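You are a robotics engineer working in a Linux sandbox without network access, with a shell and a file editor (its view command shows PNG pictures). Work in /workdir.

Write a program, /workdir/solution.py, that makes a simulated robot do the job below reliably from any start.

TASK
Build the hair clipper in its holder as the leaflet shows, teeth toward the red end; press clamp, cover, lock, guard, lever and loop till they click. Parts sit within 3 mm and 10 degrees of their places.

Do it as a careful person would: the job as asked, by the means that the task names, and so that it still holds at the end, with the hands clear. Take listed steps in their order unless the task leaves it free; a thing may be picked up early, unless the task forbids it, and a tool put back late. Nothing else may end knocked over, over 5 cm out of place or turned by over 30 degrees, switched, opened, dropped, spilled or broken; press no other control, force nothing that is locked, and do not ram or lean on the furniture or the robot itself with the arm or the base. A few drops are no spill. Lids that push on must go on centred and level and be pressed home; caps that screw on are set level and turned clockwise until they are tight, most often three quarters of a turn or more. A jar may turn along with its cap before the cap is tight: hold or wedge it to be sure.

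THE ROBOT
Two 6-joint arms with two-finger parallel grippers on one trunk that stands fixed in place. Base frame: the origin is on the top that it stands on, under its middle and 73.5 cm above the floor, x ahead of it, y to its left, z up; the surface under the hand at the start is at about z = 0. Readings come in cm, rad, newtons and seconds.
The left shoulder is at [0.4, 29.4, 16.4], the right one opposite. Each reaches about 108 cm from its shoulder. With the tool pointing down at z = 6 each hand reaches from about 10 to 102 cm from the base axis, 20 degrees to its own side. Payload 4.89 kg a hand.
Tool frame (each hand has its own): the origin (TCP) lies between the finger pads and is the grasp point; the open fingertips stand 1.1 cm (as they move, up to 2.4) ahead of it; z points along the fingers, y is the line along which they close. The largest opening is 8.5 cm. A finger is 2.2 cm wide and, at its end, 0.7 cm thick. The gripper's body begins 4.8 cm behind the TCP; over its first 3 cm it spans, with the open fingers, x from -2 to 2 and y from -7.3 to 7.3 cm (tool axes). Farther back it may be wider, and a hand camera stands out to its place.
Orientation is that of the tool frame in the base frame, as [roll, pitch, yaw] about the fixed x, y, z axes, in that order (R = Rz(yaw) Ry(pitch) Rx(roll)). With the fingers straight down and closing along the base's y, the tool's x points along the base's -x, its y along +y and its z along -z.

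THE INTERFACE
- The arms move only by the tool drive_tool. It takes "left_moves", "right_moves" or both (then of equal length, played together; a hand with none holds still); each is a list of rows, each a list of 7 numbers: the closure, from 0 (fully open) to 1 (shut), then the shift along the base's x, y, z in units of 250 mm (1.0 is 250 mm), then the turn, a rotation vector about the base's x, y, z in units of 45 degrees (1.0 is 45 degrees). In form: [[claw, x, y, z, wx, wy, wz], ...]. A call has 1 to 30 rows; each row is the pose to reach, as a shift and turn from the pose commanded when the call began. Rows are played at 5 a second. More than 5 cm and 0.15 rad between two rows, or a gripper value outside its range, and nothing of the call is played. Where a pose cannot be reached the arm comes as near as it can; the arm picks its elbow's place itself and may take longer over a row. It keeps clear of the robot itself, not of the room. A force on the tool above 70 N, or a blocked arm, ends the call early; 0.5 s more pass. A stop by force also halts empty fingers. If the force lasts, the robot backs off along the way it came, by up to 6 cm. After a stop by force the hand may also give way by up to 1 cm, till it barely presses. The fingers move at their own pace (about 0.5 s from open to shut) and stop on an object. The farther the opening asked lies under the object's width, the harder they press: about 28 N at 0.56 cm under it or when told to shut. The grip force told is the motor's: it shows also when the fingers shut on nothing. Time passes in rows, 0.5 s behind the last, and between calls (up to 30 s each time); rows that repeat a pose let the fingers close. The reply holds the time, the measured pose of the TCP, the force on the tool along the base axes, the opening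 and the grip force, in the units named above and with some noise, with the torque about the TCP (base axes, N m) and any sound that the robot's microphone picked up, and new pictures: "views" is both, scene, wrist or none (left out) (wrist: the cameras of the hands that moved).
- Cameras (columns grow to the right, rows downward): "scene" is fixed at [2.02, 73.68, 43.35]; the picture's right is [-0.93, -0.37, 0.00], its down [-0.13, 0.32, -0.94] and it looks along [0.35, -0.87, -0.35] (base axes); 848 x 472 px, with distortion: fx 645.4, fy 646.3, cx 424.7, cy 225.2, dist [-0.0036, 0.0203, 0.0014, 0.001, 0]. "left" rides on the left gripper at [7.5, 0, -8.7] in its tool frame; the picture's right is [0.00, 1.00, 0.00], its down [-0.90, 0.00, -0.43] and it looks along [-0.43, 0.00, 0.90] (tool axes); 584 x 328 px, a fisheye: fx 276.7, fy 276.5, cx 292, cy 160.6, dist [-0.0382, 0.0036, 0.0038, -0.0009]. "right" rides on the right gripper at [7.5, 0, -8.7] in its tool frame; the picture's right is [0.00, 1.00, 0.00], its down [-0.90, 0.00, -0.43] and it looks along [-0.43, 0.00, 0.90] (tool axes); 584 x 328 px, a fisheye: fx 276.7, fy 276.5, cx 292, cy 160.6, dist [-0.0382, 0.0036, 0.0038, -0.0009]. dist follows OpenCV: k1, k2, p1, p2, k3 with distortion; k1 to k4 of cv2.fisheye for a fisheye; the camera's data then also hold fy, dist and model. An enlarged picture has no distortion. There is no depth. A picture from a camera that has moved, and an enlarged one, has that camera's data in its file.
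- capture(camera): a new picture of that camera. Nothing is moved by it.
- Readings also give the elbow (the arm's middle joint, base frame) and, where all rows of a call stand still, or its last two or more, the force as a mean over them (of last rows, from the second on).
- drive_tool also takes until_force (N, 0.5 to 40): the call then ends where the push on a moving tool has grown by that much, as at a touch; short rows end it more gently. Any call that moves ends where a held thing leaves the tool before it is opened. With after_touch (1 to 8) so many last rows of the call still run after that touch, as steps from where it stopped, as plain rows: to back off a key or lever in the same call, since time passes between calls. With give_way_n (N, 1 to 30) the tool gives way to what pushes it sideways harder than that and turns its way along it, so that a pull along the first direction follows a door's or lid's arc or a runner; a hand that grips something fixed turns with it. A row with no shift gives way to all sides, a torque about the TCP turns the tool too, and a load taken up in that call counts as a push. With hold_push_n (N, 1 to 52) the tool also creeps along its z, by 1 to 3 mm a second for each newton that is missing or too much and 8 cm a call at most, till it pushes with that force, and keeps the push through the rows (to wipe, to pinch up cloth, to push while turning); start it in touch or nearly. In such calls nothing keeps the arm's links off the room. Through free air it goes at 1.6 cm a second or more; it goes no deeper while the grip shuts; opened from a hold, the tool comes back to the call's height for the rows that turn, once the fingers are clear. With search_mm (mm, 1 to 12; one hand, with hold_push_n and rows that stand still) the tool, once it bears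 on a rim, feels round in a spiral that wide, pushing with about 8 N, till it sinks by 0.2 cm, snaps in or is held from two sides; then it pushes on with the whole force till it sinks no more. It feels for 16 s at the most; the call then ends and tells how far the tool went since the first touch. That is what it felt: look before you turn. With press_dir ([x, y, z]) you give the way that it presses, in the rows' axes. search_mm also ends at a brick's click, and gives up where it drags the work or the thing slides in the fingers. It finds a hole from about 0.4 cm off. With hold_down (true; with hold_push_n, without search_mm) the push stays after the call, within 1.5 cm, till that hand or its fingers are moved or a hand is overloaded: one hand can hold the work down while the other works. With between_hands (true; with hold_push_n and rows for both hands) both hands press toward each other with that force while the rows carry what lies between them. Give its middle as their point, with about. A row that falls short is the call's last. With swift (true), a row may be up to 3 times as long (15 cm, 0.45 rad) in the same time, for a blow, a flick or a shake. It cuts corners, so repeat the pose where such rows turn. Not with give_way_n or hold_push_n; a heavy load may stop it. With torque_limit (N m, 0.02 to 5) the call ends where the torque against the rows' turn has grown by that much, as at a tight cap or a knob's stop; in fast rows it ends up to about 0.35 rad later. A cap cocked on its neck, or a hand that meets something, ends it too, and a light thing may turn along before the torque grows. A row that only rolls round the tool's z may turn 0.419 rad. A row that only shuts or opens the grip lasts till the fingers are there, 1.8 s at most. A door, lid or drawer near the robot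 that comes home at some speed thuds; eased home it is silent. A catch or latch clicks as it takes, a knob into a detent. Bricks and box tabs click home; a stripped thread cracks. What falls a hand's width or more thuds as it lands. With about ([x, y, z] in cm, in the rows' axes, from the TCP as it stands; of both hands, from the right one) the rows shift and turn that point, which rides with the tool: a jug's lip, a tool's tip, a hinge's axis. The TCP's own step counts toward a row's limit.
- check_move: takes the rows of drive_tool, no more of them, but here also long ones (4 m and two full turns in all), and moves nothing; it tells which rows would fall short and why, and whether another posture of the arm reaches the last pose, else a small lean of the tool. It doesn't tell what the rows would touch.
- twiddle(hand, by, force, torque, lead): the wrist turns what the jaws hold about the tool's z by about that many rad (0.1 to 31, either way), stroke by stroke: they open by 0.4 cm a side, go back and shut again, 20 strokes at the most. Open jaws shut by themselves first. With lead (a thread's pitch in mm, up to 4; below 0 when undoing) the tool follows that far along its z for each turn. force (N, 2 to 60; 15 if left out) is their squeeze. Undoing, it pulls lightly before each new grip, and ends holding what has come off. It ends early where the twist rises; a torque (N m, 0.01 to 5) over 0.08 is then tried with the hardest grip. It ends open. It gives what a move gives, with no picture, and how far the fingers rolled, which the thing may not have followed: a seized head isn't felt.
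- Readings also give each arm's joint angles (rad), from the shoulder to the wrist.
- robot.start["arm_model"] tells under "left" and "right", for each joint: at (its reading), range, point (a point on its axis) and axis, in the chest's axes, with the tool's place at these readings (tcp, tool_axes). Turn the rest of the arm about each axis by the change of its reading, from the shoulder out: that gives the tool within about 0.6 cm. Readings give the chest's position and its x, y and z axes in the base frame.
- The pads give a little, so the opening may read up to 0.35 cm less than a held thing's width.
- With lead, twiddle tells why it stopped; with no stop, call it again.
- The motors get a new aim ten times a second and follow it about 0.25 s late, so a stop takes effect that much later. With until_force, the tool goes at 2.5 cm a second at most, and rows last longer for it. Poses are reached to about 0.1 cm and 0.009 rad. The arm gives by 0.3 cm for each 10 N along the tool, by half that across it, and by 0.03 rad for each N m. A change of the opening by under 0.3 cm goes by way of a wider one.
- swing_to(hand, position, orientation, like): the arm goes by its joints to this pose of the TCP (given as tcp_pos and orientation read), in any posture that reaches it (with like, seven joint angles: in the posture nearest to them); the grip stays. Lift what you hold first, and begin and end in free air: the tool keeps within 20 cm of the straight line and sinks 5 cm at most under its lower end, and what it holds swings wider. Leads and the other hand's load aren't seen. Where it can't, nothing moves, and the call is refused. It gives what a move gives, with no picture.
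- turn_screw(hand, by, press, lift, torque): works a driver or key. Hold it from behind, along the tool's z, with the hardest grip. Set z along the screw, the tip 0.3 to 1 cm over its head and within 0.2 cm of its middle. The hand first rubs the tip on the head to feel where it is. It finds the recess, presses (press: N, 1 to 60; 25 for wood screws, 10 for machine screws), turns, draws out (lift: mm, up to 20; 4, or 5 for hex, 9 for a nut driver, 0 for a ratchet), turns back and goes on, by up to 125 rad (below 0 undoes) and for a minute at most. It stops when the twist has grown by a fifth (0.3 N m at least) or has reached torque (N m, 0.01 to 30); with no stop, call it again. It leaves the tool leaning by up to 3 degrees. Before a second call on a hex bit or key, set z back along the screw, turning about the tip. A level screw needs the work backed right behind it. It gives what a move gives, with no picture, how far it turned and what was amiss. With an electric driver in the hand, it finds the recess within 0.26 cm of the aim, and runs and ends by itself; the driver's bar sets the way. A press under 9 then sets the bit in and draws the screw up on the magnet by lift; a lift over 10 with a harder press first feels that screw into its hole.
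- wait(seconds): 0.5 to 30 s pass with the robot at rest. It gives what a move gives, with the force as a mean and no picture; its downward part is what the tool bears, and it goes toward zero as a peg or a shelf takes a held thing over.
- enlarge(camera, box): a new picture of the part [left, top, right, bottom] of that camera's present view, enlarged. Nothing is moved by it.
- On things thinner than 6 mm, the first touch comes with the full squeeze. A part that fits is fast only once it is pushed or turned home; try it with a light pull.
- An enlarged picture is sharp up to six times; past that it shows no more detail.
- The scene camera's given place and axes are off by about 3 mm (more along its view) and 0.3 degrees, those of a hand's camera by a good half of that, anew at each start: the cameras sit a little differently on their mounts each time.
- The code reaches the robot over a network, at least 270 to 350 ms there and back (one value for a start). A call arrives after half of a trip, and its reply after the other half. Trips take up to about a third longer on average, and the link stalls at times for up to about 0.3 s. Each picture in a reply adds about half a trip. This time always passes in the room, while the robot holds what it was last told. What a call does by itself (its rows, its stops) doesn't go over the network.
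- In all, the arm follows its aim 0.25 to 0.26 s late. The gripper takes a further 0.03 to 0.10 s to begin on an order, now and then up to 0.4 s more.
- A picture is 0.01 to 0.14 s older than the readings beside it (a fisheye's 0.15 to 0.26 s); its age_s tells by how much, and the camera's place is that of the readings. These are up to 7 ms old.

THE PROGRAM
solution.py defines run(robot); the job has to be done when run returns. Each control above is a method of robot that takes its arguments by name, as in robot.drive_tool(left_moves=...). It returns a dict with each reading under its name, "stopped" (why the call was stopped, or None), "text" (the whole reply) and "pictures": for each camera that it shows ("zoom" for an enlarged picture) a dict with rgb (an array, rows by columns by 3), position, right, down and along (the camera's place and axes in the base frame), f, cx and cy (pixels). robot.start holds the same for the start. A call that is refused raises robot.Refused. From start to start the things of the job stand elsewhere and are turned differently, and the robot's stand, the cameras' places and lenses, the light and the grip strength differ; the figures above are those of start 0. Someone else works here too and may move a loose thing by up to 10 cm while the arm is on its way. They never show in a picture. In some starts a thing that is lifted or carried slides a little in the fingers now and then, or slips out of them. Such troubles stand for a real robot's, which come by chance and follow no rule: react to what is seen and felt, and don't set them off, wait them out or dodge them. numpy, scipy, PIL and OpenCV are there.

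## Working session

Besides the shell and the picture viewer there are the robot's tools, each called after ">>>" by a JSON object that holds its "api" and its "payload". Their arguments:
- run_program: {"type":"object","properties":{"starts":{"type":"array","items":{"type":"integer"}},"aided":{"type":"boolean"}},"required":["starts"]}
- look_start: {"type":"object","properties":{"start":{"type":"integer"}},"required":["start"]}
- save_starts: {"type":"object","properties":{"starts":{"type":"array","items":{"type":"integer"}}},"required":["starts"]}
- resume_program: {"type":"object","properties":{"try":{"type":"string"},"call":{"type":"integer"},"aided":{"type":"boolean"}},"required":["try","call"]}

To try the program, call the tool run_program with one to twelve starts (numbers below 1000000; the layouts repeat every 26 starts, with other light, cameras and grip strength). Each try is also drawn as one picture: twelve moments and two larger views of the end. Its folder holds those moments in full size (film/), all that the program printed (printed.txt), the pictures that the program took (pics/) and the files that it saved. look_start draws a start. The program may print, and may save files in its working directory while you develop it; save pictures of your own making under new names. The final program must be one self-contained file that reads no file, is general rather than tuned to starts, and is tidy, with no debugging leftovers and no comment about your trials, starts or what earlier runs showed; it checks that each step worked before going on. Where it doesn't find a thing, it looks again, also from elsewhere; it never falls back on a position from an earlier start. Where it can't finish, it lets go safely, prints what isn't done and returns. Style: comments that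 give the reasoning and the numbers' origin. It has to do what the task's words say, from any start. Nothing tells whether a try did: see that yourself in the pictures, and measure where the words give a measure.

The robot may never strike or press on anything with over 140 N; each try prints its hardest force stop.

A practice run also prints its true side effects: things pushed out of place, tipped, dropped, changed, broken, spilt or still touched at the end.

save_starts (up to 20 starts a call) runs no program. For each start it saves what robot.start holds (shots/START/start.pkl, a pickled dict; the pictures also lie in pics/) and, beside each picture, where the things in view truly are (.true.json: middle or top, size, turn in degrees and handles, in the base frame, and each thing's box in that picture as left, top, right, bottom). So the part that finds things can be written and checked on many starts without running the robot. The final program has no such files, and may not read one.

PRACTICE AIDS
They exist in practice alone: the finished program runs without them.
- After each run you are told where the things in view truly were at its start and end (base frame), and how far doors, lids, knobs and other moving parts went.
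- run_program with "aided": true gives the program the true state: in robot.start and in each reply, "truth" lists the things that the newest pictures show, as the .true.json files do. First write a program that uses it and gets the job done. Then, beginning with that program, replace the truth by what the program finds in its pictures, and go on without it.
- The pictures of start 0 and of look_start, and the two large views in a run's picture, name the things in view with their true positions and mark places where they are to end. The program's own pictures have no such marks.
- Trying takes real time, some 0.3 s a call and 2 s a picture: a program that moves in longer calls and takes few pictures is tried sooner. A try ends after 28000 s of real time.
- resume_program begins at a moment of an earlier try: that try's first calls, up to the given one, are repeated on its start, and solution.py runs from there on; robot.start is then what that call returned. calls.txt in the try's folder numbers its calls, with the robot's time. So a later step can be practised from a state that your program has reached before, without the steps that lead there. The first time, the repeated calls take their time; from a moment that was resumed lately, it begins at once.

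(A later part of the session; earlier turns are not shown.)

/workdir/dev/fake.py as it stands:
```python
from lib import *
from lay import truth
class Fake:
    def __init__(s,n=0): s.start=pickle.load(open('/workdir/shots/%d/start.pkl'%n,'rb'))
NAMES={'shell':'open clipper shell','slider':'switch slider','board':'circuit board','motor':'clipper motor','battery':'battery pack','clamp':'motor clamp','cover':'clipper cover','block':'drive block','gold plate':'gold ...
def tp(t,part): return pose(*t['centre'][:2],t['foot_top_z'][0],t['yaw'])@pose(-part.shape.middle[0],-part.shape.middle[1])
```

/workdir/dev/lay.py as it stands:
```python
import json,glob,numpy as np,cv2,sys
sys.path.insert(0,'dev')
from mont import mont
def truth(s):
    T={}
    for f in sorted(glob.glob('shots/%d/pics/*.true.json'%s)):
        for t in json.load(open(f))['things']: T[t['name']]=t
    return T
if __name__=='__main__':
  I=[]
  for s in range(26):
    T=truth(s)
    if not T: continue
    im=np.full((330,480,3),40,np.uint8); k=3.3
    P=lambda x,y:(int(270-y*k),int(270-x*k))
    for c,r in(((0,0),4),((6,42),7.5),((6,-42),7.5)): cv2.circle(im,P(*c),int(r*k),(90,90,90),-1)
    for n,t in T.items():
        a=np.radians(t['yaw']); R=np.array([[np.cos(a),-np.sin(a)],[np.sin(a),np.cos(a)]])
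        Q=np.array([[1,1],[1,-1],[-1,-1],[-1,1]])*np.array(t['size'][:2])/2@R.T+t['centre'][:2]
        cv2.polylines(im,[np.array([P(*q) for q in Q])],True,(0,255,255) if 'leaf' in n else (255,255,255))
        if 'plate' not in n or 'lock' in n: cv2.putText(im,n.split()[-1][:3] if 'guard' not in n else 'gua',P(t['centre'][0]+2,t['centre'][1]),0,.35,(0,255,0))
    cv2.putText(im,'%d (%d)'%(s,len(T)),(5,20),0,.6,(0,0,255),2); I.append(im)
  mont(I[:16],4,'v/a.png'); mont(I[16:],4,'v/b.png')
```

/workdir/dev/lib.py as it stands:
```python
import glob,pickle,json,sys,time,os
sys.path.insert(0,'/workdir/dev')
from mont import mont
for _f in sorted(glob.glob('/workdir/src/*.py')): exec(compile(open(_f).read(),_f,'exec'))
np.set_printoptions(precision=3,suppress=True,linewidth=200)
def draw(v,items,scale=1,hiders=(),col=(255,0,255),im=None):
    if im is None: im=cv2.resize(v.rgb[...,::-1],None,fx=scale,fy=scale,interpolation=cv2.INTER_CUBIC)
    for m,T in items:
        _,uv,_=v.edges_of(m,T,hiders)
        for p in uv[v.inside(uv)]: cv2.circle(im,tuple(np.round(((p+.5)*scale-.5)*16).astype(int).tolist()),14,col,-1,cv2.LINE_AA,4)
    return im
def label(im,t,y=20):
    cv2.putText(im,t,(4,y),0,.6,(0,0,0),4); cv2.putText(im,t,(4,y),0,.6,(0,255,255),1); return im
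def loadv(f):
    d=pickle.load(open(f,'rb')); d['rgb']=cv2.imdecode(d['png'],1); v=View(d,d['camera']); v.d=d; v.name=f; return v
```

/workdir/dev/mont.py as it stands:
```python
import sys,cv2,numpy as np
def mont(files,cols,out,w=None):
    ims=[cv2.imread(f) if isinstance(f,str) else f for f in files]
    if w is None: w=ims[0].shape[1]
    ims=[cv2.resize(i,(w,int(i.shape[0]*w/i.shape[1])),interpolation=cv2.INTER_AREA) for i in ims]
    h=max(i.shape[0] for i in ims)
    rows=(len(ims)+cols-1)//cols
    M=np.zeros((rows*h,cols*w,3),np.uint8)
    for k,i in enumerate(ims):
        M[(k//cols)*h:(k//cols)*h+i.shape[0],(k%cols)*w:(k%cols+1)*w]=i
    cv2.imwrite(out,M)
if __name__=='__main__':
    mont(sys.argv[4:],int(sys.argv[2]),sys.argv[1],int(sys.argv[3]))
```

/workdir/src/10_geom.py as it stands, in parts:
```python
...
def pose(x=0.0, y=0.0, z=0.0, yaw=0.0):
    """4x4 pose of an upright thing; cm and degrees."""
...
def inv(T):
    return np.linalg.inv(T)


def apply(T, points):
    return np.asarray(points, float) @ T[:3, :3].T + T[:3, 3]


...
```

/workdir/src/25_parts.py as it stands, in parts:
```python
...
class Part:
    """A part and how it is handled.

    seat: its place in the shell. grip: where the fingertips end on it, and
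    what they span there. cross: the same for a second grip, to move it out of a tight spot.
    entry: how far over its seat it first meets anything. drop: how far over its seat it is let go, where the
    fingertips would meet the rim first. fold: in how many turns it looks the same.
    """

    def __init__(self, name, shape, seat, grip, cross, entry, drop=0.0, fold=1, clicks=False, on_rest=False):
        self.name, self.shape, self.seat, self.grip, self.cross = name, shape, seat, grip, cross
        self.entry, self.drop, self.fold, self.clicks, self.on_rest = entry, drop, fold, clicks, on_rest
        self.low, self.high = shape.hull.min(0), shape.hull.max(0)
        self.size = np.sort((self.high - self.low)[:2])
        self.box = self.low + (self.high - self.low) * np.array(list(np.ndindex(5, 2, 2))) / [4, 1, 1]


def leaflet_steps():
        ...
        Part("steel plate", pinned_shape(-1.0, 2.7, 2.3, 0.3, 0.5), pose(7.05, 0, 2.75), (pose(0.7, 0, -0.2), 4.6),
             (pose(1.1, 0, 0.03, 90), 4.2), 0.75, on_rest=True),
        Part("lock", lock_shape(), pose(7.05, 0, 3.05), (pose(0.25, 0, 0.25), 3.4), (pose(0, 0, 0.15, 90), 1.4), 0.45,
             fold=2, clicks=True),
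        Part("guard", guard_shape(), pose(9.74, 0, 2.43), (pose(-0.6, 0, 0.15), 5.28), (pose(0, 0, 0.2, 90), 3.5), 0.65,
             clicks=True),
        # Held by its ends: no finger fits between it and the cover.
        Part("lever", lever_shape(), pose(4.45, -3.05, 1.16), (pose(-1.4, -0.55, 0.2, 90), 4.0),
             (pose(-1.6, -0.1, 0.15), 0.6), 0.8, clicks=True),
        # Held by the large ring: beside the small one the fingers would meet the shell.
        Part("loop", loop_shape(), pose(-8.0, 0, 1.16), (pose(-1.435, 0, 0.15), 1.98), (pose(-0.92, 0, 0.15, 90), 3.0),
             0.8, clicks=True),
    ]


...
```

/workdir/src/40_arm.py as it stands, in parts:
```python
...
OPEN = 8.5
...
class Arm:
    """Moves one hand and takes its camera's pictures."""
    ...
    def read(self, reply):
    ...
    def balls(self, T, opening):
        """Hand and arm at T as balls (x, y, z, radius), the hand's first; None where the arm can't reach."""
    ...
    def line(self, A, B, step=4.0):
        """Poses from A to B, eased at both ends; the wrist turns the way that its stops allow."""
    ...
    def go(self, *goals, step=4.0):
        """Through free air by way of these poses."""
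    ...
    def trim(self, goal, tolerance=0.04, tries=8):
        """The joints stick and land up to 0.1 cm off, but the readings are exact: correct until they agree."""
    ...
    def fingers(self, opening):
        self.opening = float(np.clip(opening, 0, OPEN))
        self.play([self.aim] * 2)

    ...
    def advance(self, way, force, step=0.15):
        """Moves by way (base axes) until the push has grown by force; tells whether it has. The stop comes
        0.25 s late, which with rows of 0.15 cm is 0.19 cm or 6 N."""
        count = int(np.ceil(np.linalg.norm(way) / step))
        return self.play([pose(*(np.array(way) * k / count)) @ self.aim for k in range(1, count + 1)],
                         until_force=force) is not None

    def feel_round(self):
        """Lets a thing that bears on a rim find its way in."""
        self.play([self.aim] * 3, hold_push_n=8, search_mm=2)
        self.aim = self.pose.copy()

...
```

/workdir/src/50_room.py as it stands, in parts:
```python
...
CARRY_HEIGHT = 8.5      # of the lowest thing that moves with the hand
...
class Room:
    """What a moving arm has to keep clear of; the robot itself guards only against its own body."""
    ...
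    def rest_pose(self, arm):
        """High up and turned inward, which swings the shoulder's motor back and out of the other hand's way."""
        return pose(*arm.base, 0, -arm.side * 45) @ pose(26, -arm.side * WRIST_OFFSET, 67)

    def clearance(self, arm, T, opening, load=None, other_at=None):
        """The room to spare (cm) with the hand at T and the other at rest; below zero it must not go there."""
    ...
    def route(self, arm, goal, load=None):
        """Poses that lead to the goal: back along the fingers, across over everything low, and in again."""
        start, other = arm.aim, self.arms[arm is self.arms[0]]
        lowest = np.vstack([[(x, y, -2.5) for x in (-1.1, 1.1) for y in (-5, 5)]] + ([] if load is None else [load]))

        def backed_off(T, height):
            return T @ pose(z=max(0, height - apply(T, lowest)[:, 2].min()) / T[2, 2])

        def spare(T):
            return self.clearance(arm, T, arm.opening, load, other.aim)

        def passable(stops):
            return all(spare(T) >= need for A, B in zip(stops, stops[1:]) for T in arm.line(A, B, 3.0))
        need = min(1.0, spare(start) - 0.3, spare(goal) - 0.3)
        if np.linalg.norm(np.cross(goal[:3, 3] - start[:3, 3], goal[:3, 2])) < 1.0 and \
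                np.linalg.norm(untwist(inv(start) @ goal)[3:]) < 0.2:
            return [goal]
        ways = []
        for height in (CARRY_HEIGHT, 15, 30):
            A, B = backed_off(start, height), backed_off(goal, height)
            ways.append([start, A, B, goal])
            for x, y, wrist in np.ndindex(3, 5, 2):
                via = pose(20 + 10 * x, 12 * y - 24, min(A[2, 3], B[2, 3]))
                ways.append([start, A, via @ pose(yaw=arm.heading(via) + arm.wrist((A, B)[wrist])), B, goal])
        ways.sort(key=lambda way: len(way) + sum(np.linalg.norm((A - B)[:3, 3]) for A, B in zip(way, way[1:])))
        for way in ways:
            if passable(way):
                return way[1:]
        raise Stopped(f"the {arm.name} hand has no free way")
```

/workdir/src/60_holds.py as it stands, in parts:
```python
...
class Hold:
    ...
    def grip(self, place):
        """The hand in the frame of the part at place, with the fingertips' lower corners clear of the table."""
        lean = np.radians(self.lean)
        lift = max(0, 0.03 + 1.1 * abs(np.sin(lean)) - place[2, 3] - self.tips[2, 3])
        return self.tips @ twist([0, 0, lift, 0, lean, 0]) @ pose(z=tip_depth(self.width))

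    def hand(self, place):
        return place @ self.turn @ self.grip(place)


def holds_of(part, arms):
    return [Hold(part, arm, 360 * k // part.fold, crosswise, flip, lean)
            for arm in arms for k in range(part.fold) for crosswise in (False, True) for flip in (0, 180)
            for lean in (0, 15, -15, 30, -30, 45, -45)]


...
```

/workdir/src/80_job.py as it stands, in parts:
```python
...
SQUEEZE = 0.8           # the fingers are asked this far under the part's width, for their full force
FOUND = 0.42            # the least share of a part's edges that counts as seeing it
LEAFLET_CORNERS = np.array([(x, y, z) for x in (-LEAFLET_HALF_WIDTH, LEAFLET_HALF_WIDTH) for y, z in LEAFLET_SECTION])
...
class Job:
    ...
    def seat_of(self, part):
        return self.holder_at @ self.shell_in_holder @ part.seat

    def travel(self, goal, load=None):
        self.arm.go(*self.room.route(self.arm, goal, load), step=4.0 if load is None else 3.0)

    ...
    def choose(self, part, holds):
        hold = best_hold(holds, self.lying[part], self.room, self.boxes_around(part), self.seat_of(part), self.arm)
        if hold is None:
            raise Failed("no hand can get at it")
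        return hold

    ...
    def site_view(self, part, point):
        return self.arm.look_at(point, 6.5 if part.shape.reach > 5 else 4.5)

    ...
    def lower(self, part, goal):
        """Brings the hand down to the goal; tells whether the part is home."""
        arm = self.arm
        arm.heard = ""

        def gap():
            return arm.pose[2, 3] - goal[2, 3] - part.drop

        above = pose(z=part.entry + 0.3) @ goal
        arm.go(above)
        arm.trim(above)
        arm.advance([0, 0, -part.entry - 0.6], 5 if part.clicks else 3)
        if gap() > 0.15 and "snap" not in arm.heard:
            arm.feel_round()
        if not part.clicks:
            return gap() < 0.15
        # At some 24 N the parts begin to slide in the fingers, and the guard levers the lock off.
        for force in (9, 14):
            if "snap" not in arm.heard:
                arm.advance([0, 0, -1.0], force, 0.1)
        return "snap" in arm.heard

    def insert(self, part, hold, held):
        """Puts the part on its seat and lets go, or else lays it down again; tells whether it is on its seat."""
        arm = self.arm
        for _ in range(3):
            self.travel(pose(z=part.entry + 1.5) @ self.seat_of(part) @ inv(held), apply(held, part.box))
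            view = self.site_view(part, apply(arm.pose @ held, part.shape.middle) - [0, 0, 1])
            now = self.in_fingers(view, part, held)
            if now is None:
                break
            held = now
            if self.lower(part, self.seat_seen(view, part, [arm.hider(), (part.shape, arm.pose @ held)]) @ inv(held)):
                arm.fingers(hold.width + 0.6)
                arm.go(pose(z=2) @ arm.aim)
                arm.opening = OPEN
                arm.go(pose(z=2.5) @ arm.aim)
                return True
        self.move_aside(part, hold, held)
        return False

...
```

```bash
cd /workdir && sed 's/  */ /g; s/\[ /[/g; s/ \]/]/g; s/0\././g' runs/018_start1/log.txt
```

```text
right A 3 [-.03 .16 -.17] [-.01 .2 -.06] [.03 -.01 .01] [. -.14 .01] [-.12 -.1 .01]
right B [-.02 -. -.04] [.12 -.07 -.03] [.05 .05 .07] [-.05 .01 .06] [-.03 .02 .1] [-.05 .01 .1] [-.04 .01 .11] [-.02 -.04 .03]
right A 8 [-.02 -.17 .08] [.07 -.13 .22] [.04 -.07 .04] [-.01 .02 -.04] [-.03 .01 .05]
right B [.12 -.05 .01] [.1 .07 -.06] [-.05 -.03 -.02] [-.15 -.05 -.11] [.04 -.01 .02] [-.04 -.01 -.02] [.03 .12 .] [-.06 .02 .01]
right A 8 [-.07 -.03 .11] [-.08 .01 .09] [.02 .02 -.03] [.02 .03 .05] [.1 .05 .1]
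right B [.09 -.1 .06] [.08 .02 .04] [-.1 .09 .09] [-.07 .05 .] [-.05 -.01 -.03] [.08 -.08 .08] [-.07 -.01 .09] [.04 . .04]
right A 8 [.07 .06 .16] [.05 .09 .11] [.07 .04 -.06] [.07 .06 -.1] [.05 .04 -.05]
right B [-.03 -.06 .12] [.08 -.04 .11] [-.06 .03 .11] [.07 .18 .] [-.02 -.05 .11] [.04 -.04 .13] [.02 .02 .09] [.02 .01 .15]
right A 6 [-.16 .03 .04] [-.13 .03 .17] [-.02 -.02 -.] [-.01 .07 -.15] [-.13 .01 -.03]
right B [-.23 .01 .04] [. .07 .11] [.09 -.03 .01] [.08 -.02 .1] [.1 -.04 .13] [-.09 .02 .06] [.02 -.01 .07] [.03 .01 .12]
hyst 0 [.1 .01 .01] [.09 . .] [.1 . .] [.18 .03 .11] [.2 -.06 -.02] [.21 -.06 -.01] [.21 -.06 -.01] [.21 -.06 -.01] [.07 .01 -.02] [.08 .01 -.02] [.04 . -.03] [.06 -.01 -.03] [.06 -.01 -.03] [.06 -.01 -.03]
hyst 1 [. . .] [-.04 .11 .02] [-.17 .06 .] [-.18 .2 .01] [-.1 .19 .] [-.1 .19 .] [-.12 .19 -.11] [-.06 .21 -.11] [-.18 .17 -.23] [-.13 .18 -.18] [-.1 .1 -.18] [-.1 .1 -.18] [-.1 .1 -.18] [-.1 .1 -.17]
```

```bash
cd /workdir && python3 - <<'E'
import sys;sys.path.insert(0,'/workdir/dev')
from fake import *
r=Fake(); arms=L,R=Arm(r,'left'),Arm(r,'right'); room=Room(arms); room.right=-50
L.aim=room.rest_pose(L)
for A in (pose(33,0,9,-90),pose(33,10,9,-90),pose(20,0,9,0),pose(40,-40,9,0)):
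    R.aim=A; B=room.rest_pose(R)
    print([round(float(room.clearance(R,T,OPEN)),1) for T in R.line(A,B,5)])
    print([tuple(R.balls(T,OPEN)[np.argmin(R.balls(T,OPEN)[:-4,1]-R.balls(T,OPEN)[:-4,3])].round().astype(int).tolist()) for T in R.line(A,B,5)][::3])
E
grep -h "survey" runs/017*/log.txt | cut -c1-200; python3 dev/mont.py v/a.png 2 900 runs/016_start{27,28,30,31}/pics/000_scene.png
```

```text
[3.0, 3.0, 3.0, 3.0, 1.7, 0.4, -0.9, -1.9, -2.7, -3.4, -3.9, -4.2, -4.4, -4.4, -4.2, -3.9, -3.4, -2.6, -1.6, -0.2, 0.5]
[(6, -42, 16, 7), (6, -42, 16, 7), (0, -47, 58, 6), (-3, -50, 57, 6), (-3, -51, 57, 6), (-3, -50, 57, 6), (0, -48, 58, 6)]
[3.0, 3.0, 3.0, 3.0, 3.0, 3.0, 3.0, 2.1, 0.8, -0.3, -1.3, -2.0, -2.5, -2.9, -3.0, -3.0, -2.7, -2.2, -1.4, -0.1, 0.5]
[(6, -42, 16, 7), (6, -42, 16, 7), (6, -42, 16, 7), (2, -47, 58, 6), (0, -49, 58, 6), (-1, -49, 58, 6), (0, -48, 58, 6)]
[3.0, 1.5, -1.3, -3.5, -5.1, -6.2, -6.7, -6.8, -6.5, -5.8, -4.6, -3.0, -0.7, 0.5]
[(6, -42, 16, 7), (0, -50, 58, 6), (-3, -53, 56, 6), (-3, -52, 57, 6), (1, -47, 58, 6)]
[-1.2, 0.0, 1.2, 2.3, 3.0, 3.0, 3.0, 2.8, 0.7, -1.1, -2.7, -3.6, -3.8, -3.0, -0.9, 0.5]
[(26, -49, 35, 4), (22, -45, 47, 4), (6, -42, 16, 7), (-16, -48, 52, 6), (-8, -50, 56, 6), (2, -46, 59, 6)]
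  survey [([61.0, 56.9], -89), ([60.4, -10.0], -89)] [([60.9, -9.5], -90.0)] right -63.25 missing []
  survey [([56.2, 61.7], -89), ([54.1, 2.0], -91)] [([54.5, 2.8], -91.0)] right -64.25 missing []
  survey [([60.7, 61.4], -90), ([59.2, -2.8], -92)] [([59.6, -2.2], -92.0)] right -64.75 missing []
  survey [([61.3, 67.1], -90), ([59.2, -4.0], -89)] [([59.5, -4.3], -89.0), ([61.3, 67.5], -90.0)] right -59.25 missing []
```

View /workdir/v/a.png

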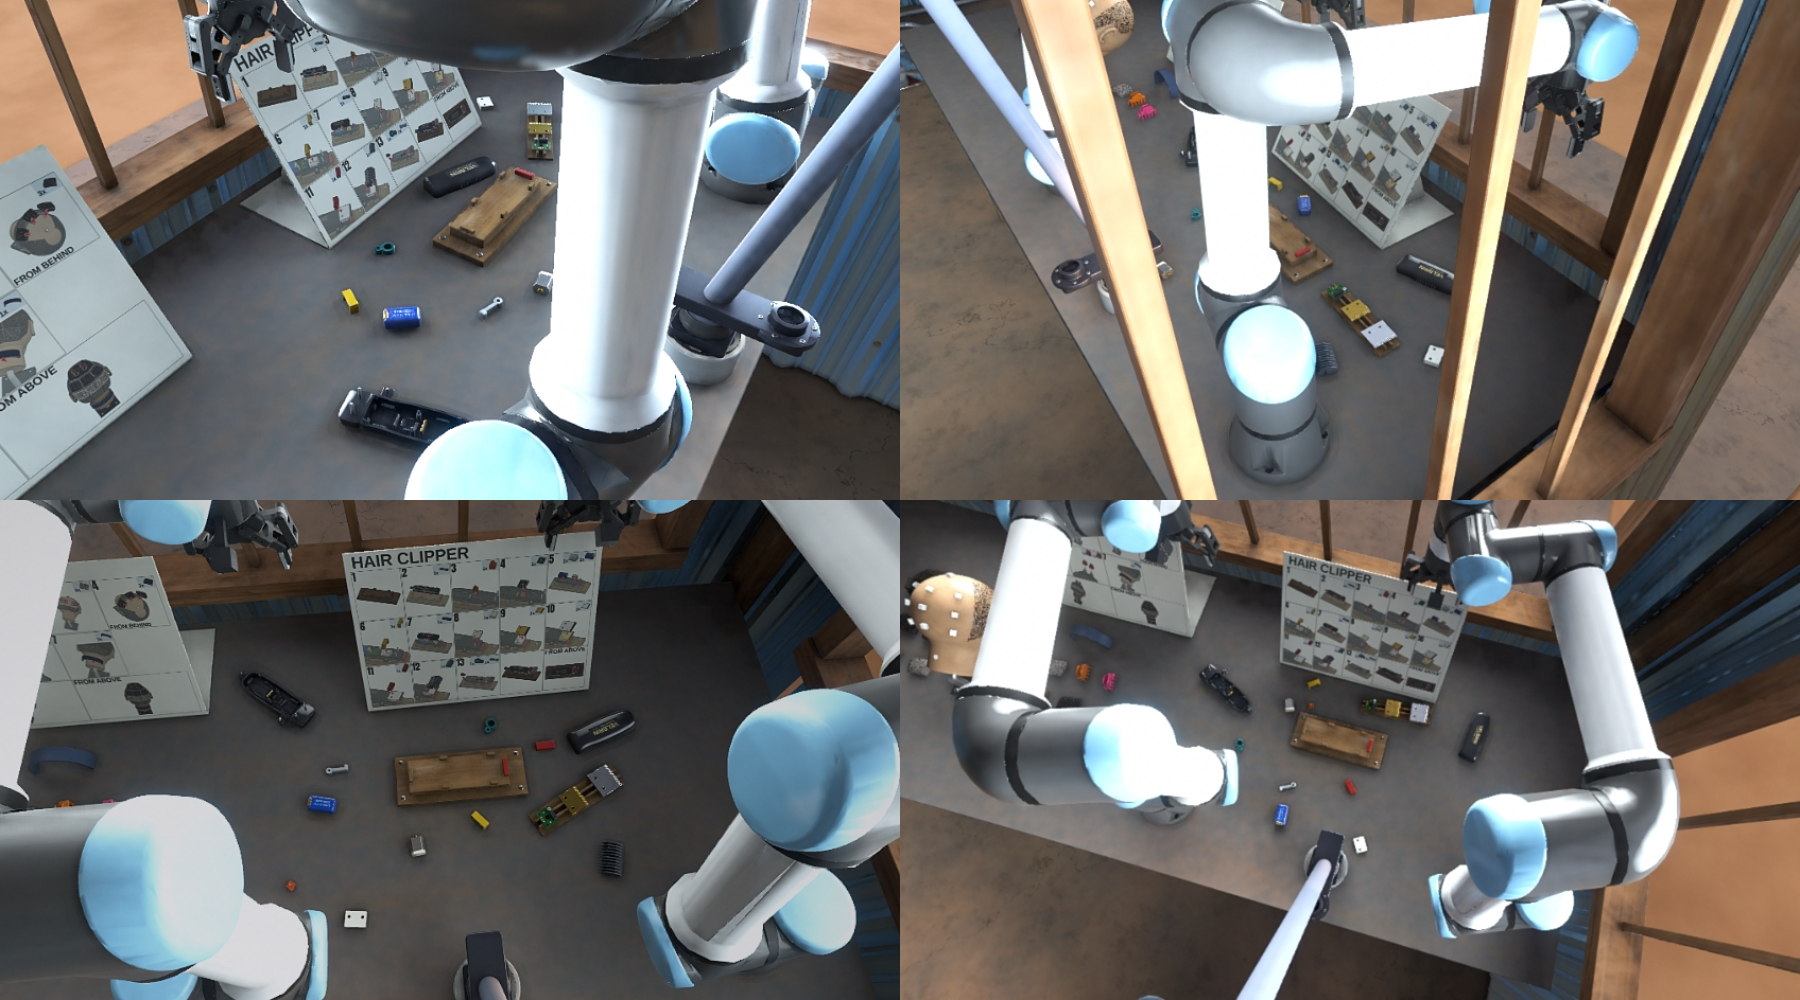

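```bash
cd /workdir && python3 - <<'E'
s=open('src/50_room.py').read()
s=s.replace('''        for height in (CARRY_HEIGHT, 15, 30):
            A, B = backed_off(start, height), backed_off(goal, height)
            ways.append([start, A, B, goal])
            for x, y, wrist in np.ndindex(3, 5, 2):
                via = pose(20 + 10 * x, 12 * y - 24, min(A[2, 3], B[2, 3]))
''','''        for height in (CARRY_HEIGHT, 15, 30, 45, 56):
            A, B = backed_off(start, height), backed_off(goal, height)
            ways.append([start, A, B, goal])
            for x, y, wrist in np.ndindex(3, 5, 2):
                via = pose(20 + 10 * x, 12 * y - 24, min(A[2, 3], B[2, 3]))
''')
open('src/50_room.py','w').write(s)
s=open('src/25_parts.py').read()
s=s.replace('''fingertips would meet the rim first. fold: in how many turns it looks the same.
''','''fingertips would meet the rim first. fold: in how many turns it looks the same. pivots: its hole lies so far
    beside the grip that it hides its pin from close by, and that 4 N on the pin turn it in the fingers.
''').replace("clicks=False, on_rest=False):","clicks=False, on_rest=False,\n                 pivots=False):").replace('''self.clicks, self.on_rest = entry, drop, fold, clicks, on_rest
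''','''self.clicks, self.on_rest = entry, drop, fold, clicks, on_rest
        self.pivots = pivots
''').replace('''3.0),
             0.8, clicks=True),
    ]''','''3.0),
             0.8, clicks=True, pivots=True),
    ]''')
open('src/25_parts.py','w').write(s)
s=open('src/80_job.py').read()
old=s[s.index("        above = pose(z=part.entry + 0.3) @ goal"):s.index("            view = self.site_view(part, apply(arm.pose @ held")]
new='''        above = pose(z=part.entry + 0.3) @ goal
        arm.go(above)
        arm.trim(above)
        if part.pivots:
            arm.advance([0, 0, -0.75], 2, 0.06)
            if gap() > part.entry - 0.3:
                return False
        else:
            arm.advance([0, 0, -part.entry - 0.6], 5 if part.clicks else 3)
            if gap() > 0.15 and "snap" not in arm.heard:
                arm.feel_round()
        if not part.clicks:
            return gap() < 0.15
        # At some 24 N the parts begin to slide in the fingers, and the guard levers the lock off.
        for force in (9, 14):
            if "snap" not in arm.heard and gap() > -0.4:
                arm.advance([0, 0, -gap() - 0.2 - GIVE * force], force, 0.1)
        return "snap" in arm.heard

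    def insert(self, part, hold, held):
        """Puts the part on its seat and lets go, or else lays it down again; tells whether it is on its seat."""
        arm, hover = self.arm, pose(z=5 if part.pivots else part.entry + 1.5)
        for _ in range(4):
            self.travel(hover @ self.seat_of(part) @ inv(held), apply(held, part.box))
'''
s=s.replace(old,new).replace("- [0, 0, 1])\n            now","- [0, 0, hover[2, 3] / 2.5])\n            now")
s=s.replace("FOUND = 0.42 ","GIVE = 0.03             # cm by which the arm gives for each newton\nFOUND = 0.42 ")
open('src/80_job.py','w').write(s)
E
cat > dev/t10.py <<'E'
import sys;sys.path.insert(0,'/workdir/dev')
from fake import *
r=Fake(); j=Job(r); L,R=j.arms; room=j.room
for n in range(int(sys.argv[1]),26,2):
    TR=truth(n)
    if not TR or 'clipper leaflet' not in TR: continue
    lf=TR['clipper leaflet']; room.leaflets=[pose(*t['centre'][:2],0,t['yaw']) for k,t in TR.items() if 'leaflet' in k]; room.front=lf['centre'][0]+10
    j.lying={p:tp(TR[NAMES[p.name]],p) for p in j.parts if NAMES[p.name] in TR}
    room.right=min(-50,min(T[1,3] for T in j.lying.values())-6); j.holder_at=pose(lf['centre'][0]//5*5-20 if lf['centre'][0]<58 else 35,np.clip(lf['centre'][1],-9.5,10),0,-90)
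    out=[]; t0=time.time()
    for p in j.parts:
        if p not in j.lying: continue
        try: h=j.choose(p,holds_of(p,j.arms))
        except Failed: out.append(p.name+':nohold'); continue
        a=h.arm; o=L if a is R else R; o.aim=room.rest_pose(o); a.opening=h.width+3; T=j.lying.pop(p); site=pose(z=4.5)@j.seat_of(p)@h.grip(T); look=h.hand(T)@pose(z=10)
        for tag,A,B in (('r>l',room.rest_pose(a),look),('s>l',site,look),('p>s',h.hand(T),site),('s>r',site,room.rest_pose(a))):
            a.aim=A
            if not h.direct and 's' in tag: continue
            try: room.route(a,B)
            except Stopped: out.append('%s:%s:%s'%(p.name,a.name[0],tag))
    print(n,room.right,out,'%.0fs'%(time.time()-t0),flush=True)
E
export OMP_NUM_THREADS=1 OPENBLAS_NUM_THREADS=1; (timeout 500 python3 dev/t10.py 0 & timeout 500 python3 dev/t10.py 1; wait)
```

```text
0 -53.7 [] 2s
1 -50 ['block:nohold'] 3s
2 -50 [] 3s
3 -50 [] 3s
5 -50 [] 4s
4 -50 [] 7s
7 -50 [] 5s
6 -50 [] 3s
9 -50 [] 4s
8 -50 [] 4s
11 -50 ['lever:r:s>r'] 6s
10 -50 ['motor:r:s>r'] 7s
13 -50 [] 3s
12 -50 [] 2s
15 -55.30727690917862 [] 2s
14 -50 [] 4s
17 -50 [] 4s
16 -50 [] 4s
19 -50 [] 3s
18 -50 [] 2s
23 -50 ['lock:nohold'] 2s
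20 -50 [] 5s
25 -50 ['battery:r:r>l'] 6s
22 -50 [] 6s
24 -50 [] 4s
```

```bash
cd /workdir && python3 - <<'E'
s=open('src/50_room.py').read()
s=s.replace('''        def passable(stops):
            return all(spare(T) >= need for''','''        def passable(stops, need):
            return all(spare(T) >= need for''').replace('''        need = min(1.0, spare(start) - 0.3, spare(goal) - 0.3)
''','').replace('''        for way in ways:
            if passable(way):
                return way[1:]
''','''        for need in np.minimum([1.0, 0.0, -1.0], min(spare(start), spare(goal)) - np.array([0.3, 0.6, 1.0])):
            for way in ways:
                if passable(way, need):
                    return way[1:]
''')
open('src/50_room.py','w').write(s)
s=open('dev/hooks.py').read()
s+='''
_go=Arm.go
def go(self,*g,**k):
    try: return _go(self,*g,**k)
    except Stopped as e:
        print('  STOPPED at',self.pose[:3,3].round(1),'goals',[x[:3,3].round(1).tolist() for x in g],str(e)[-50:]); raise
Arm.go=go
'''
open('dev/hooks.py','w').write(s)
E
export OMP_NUM_THREADS=1 OPENBLAS_NUM_THREADS=1; (timeout 500 python3 dev/t10.py 0 & timeout 500 python3 dev/t10.py 1; wait) | grep -v '\[\]'; ./mk hooks
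```

```text
1 -50 ['block:nohold'] 4s
23 -50 ['lock:nohold'] 3s
```

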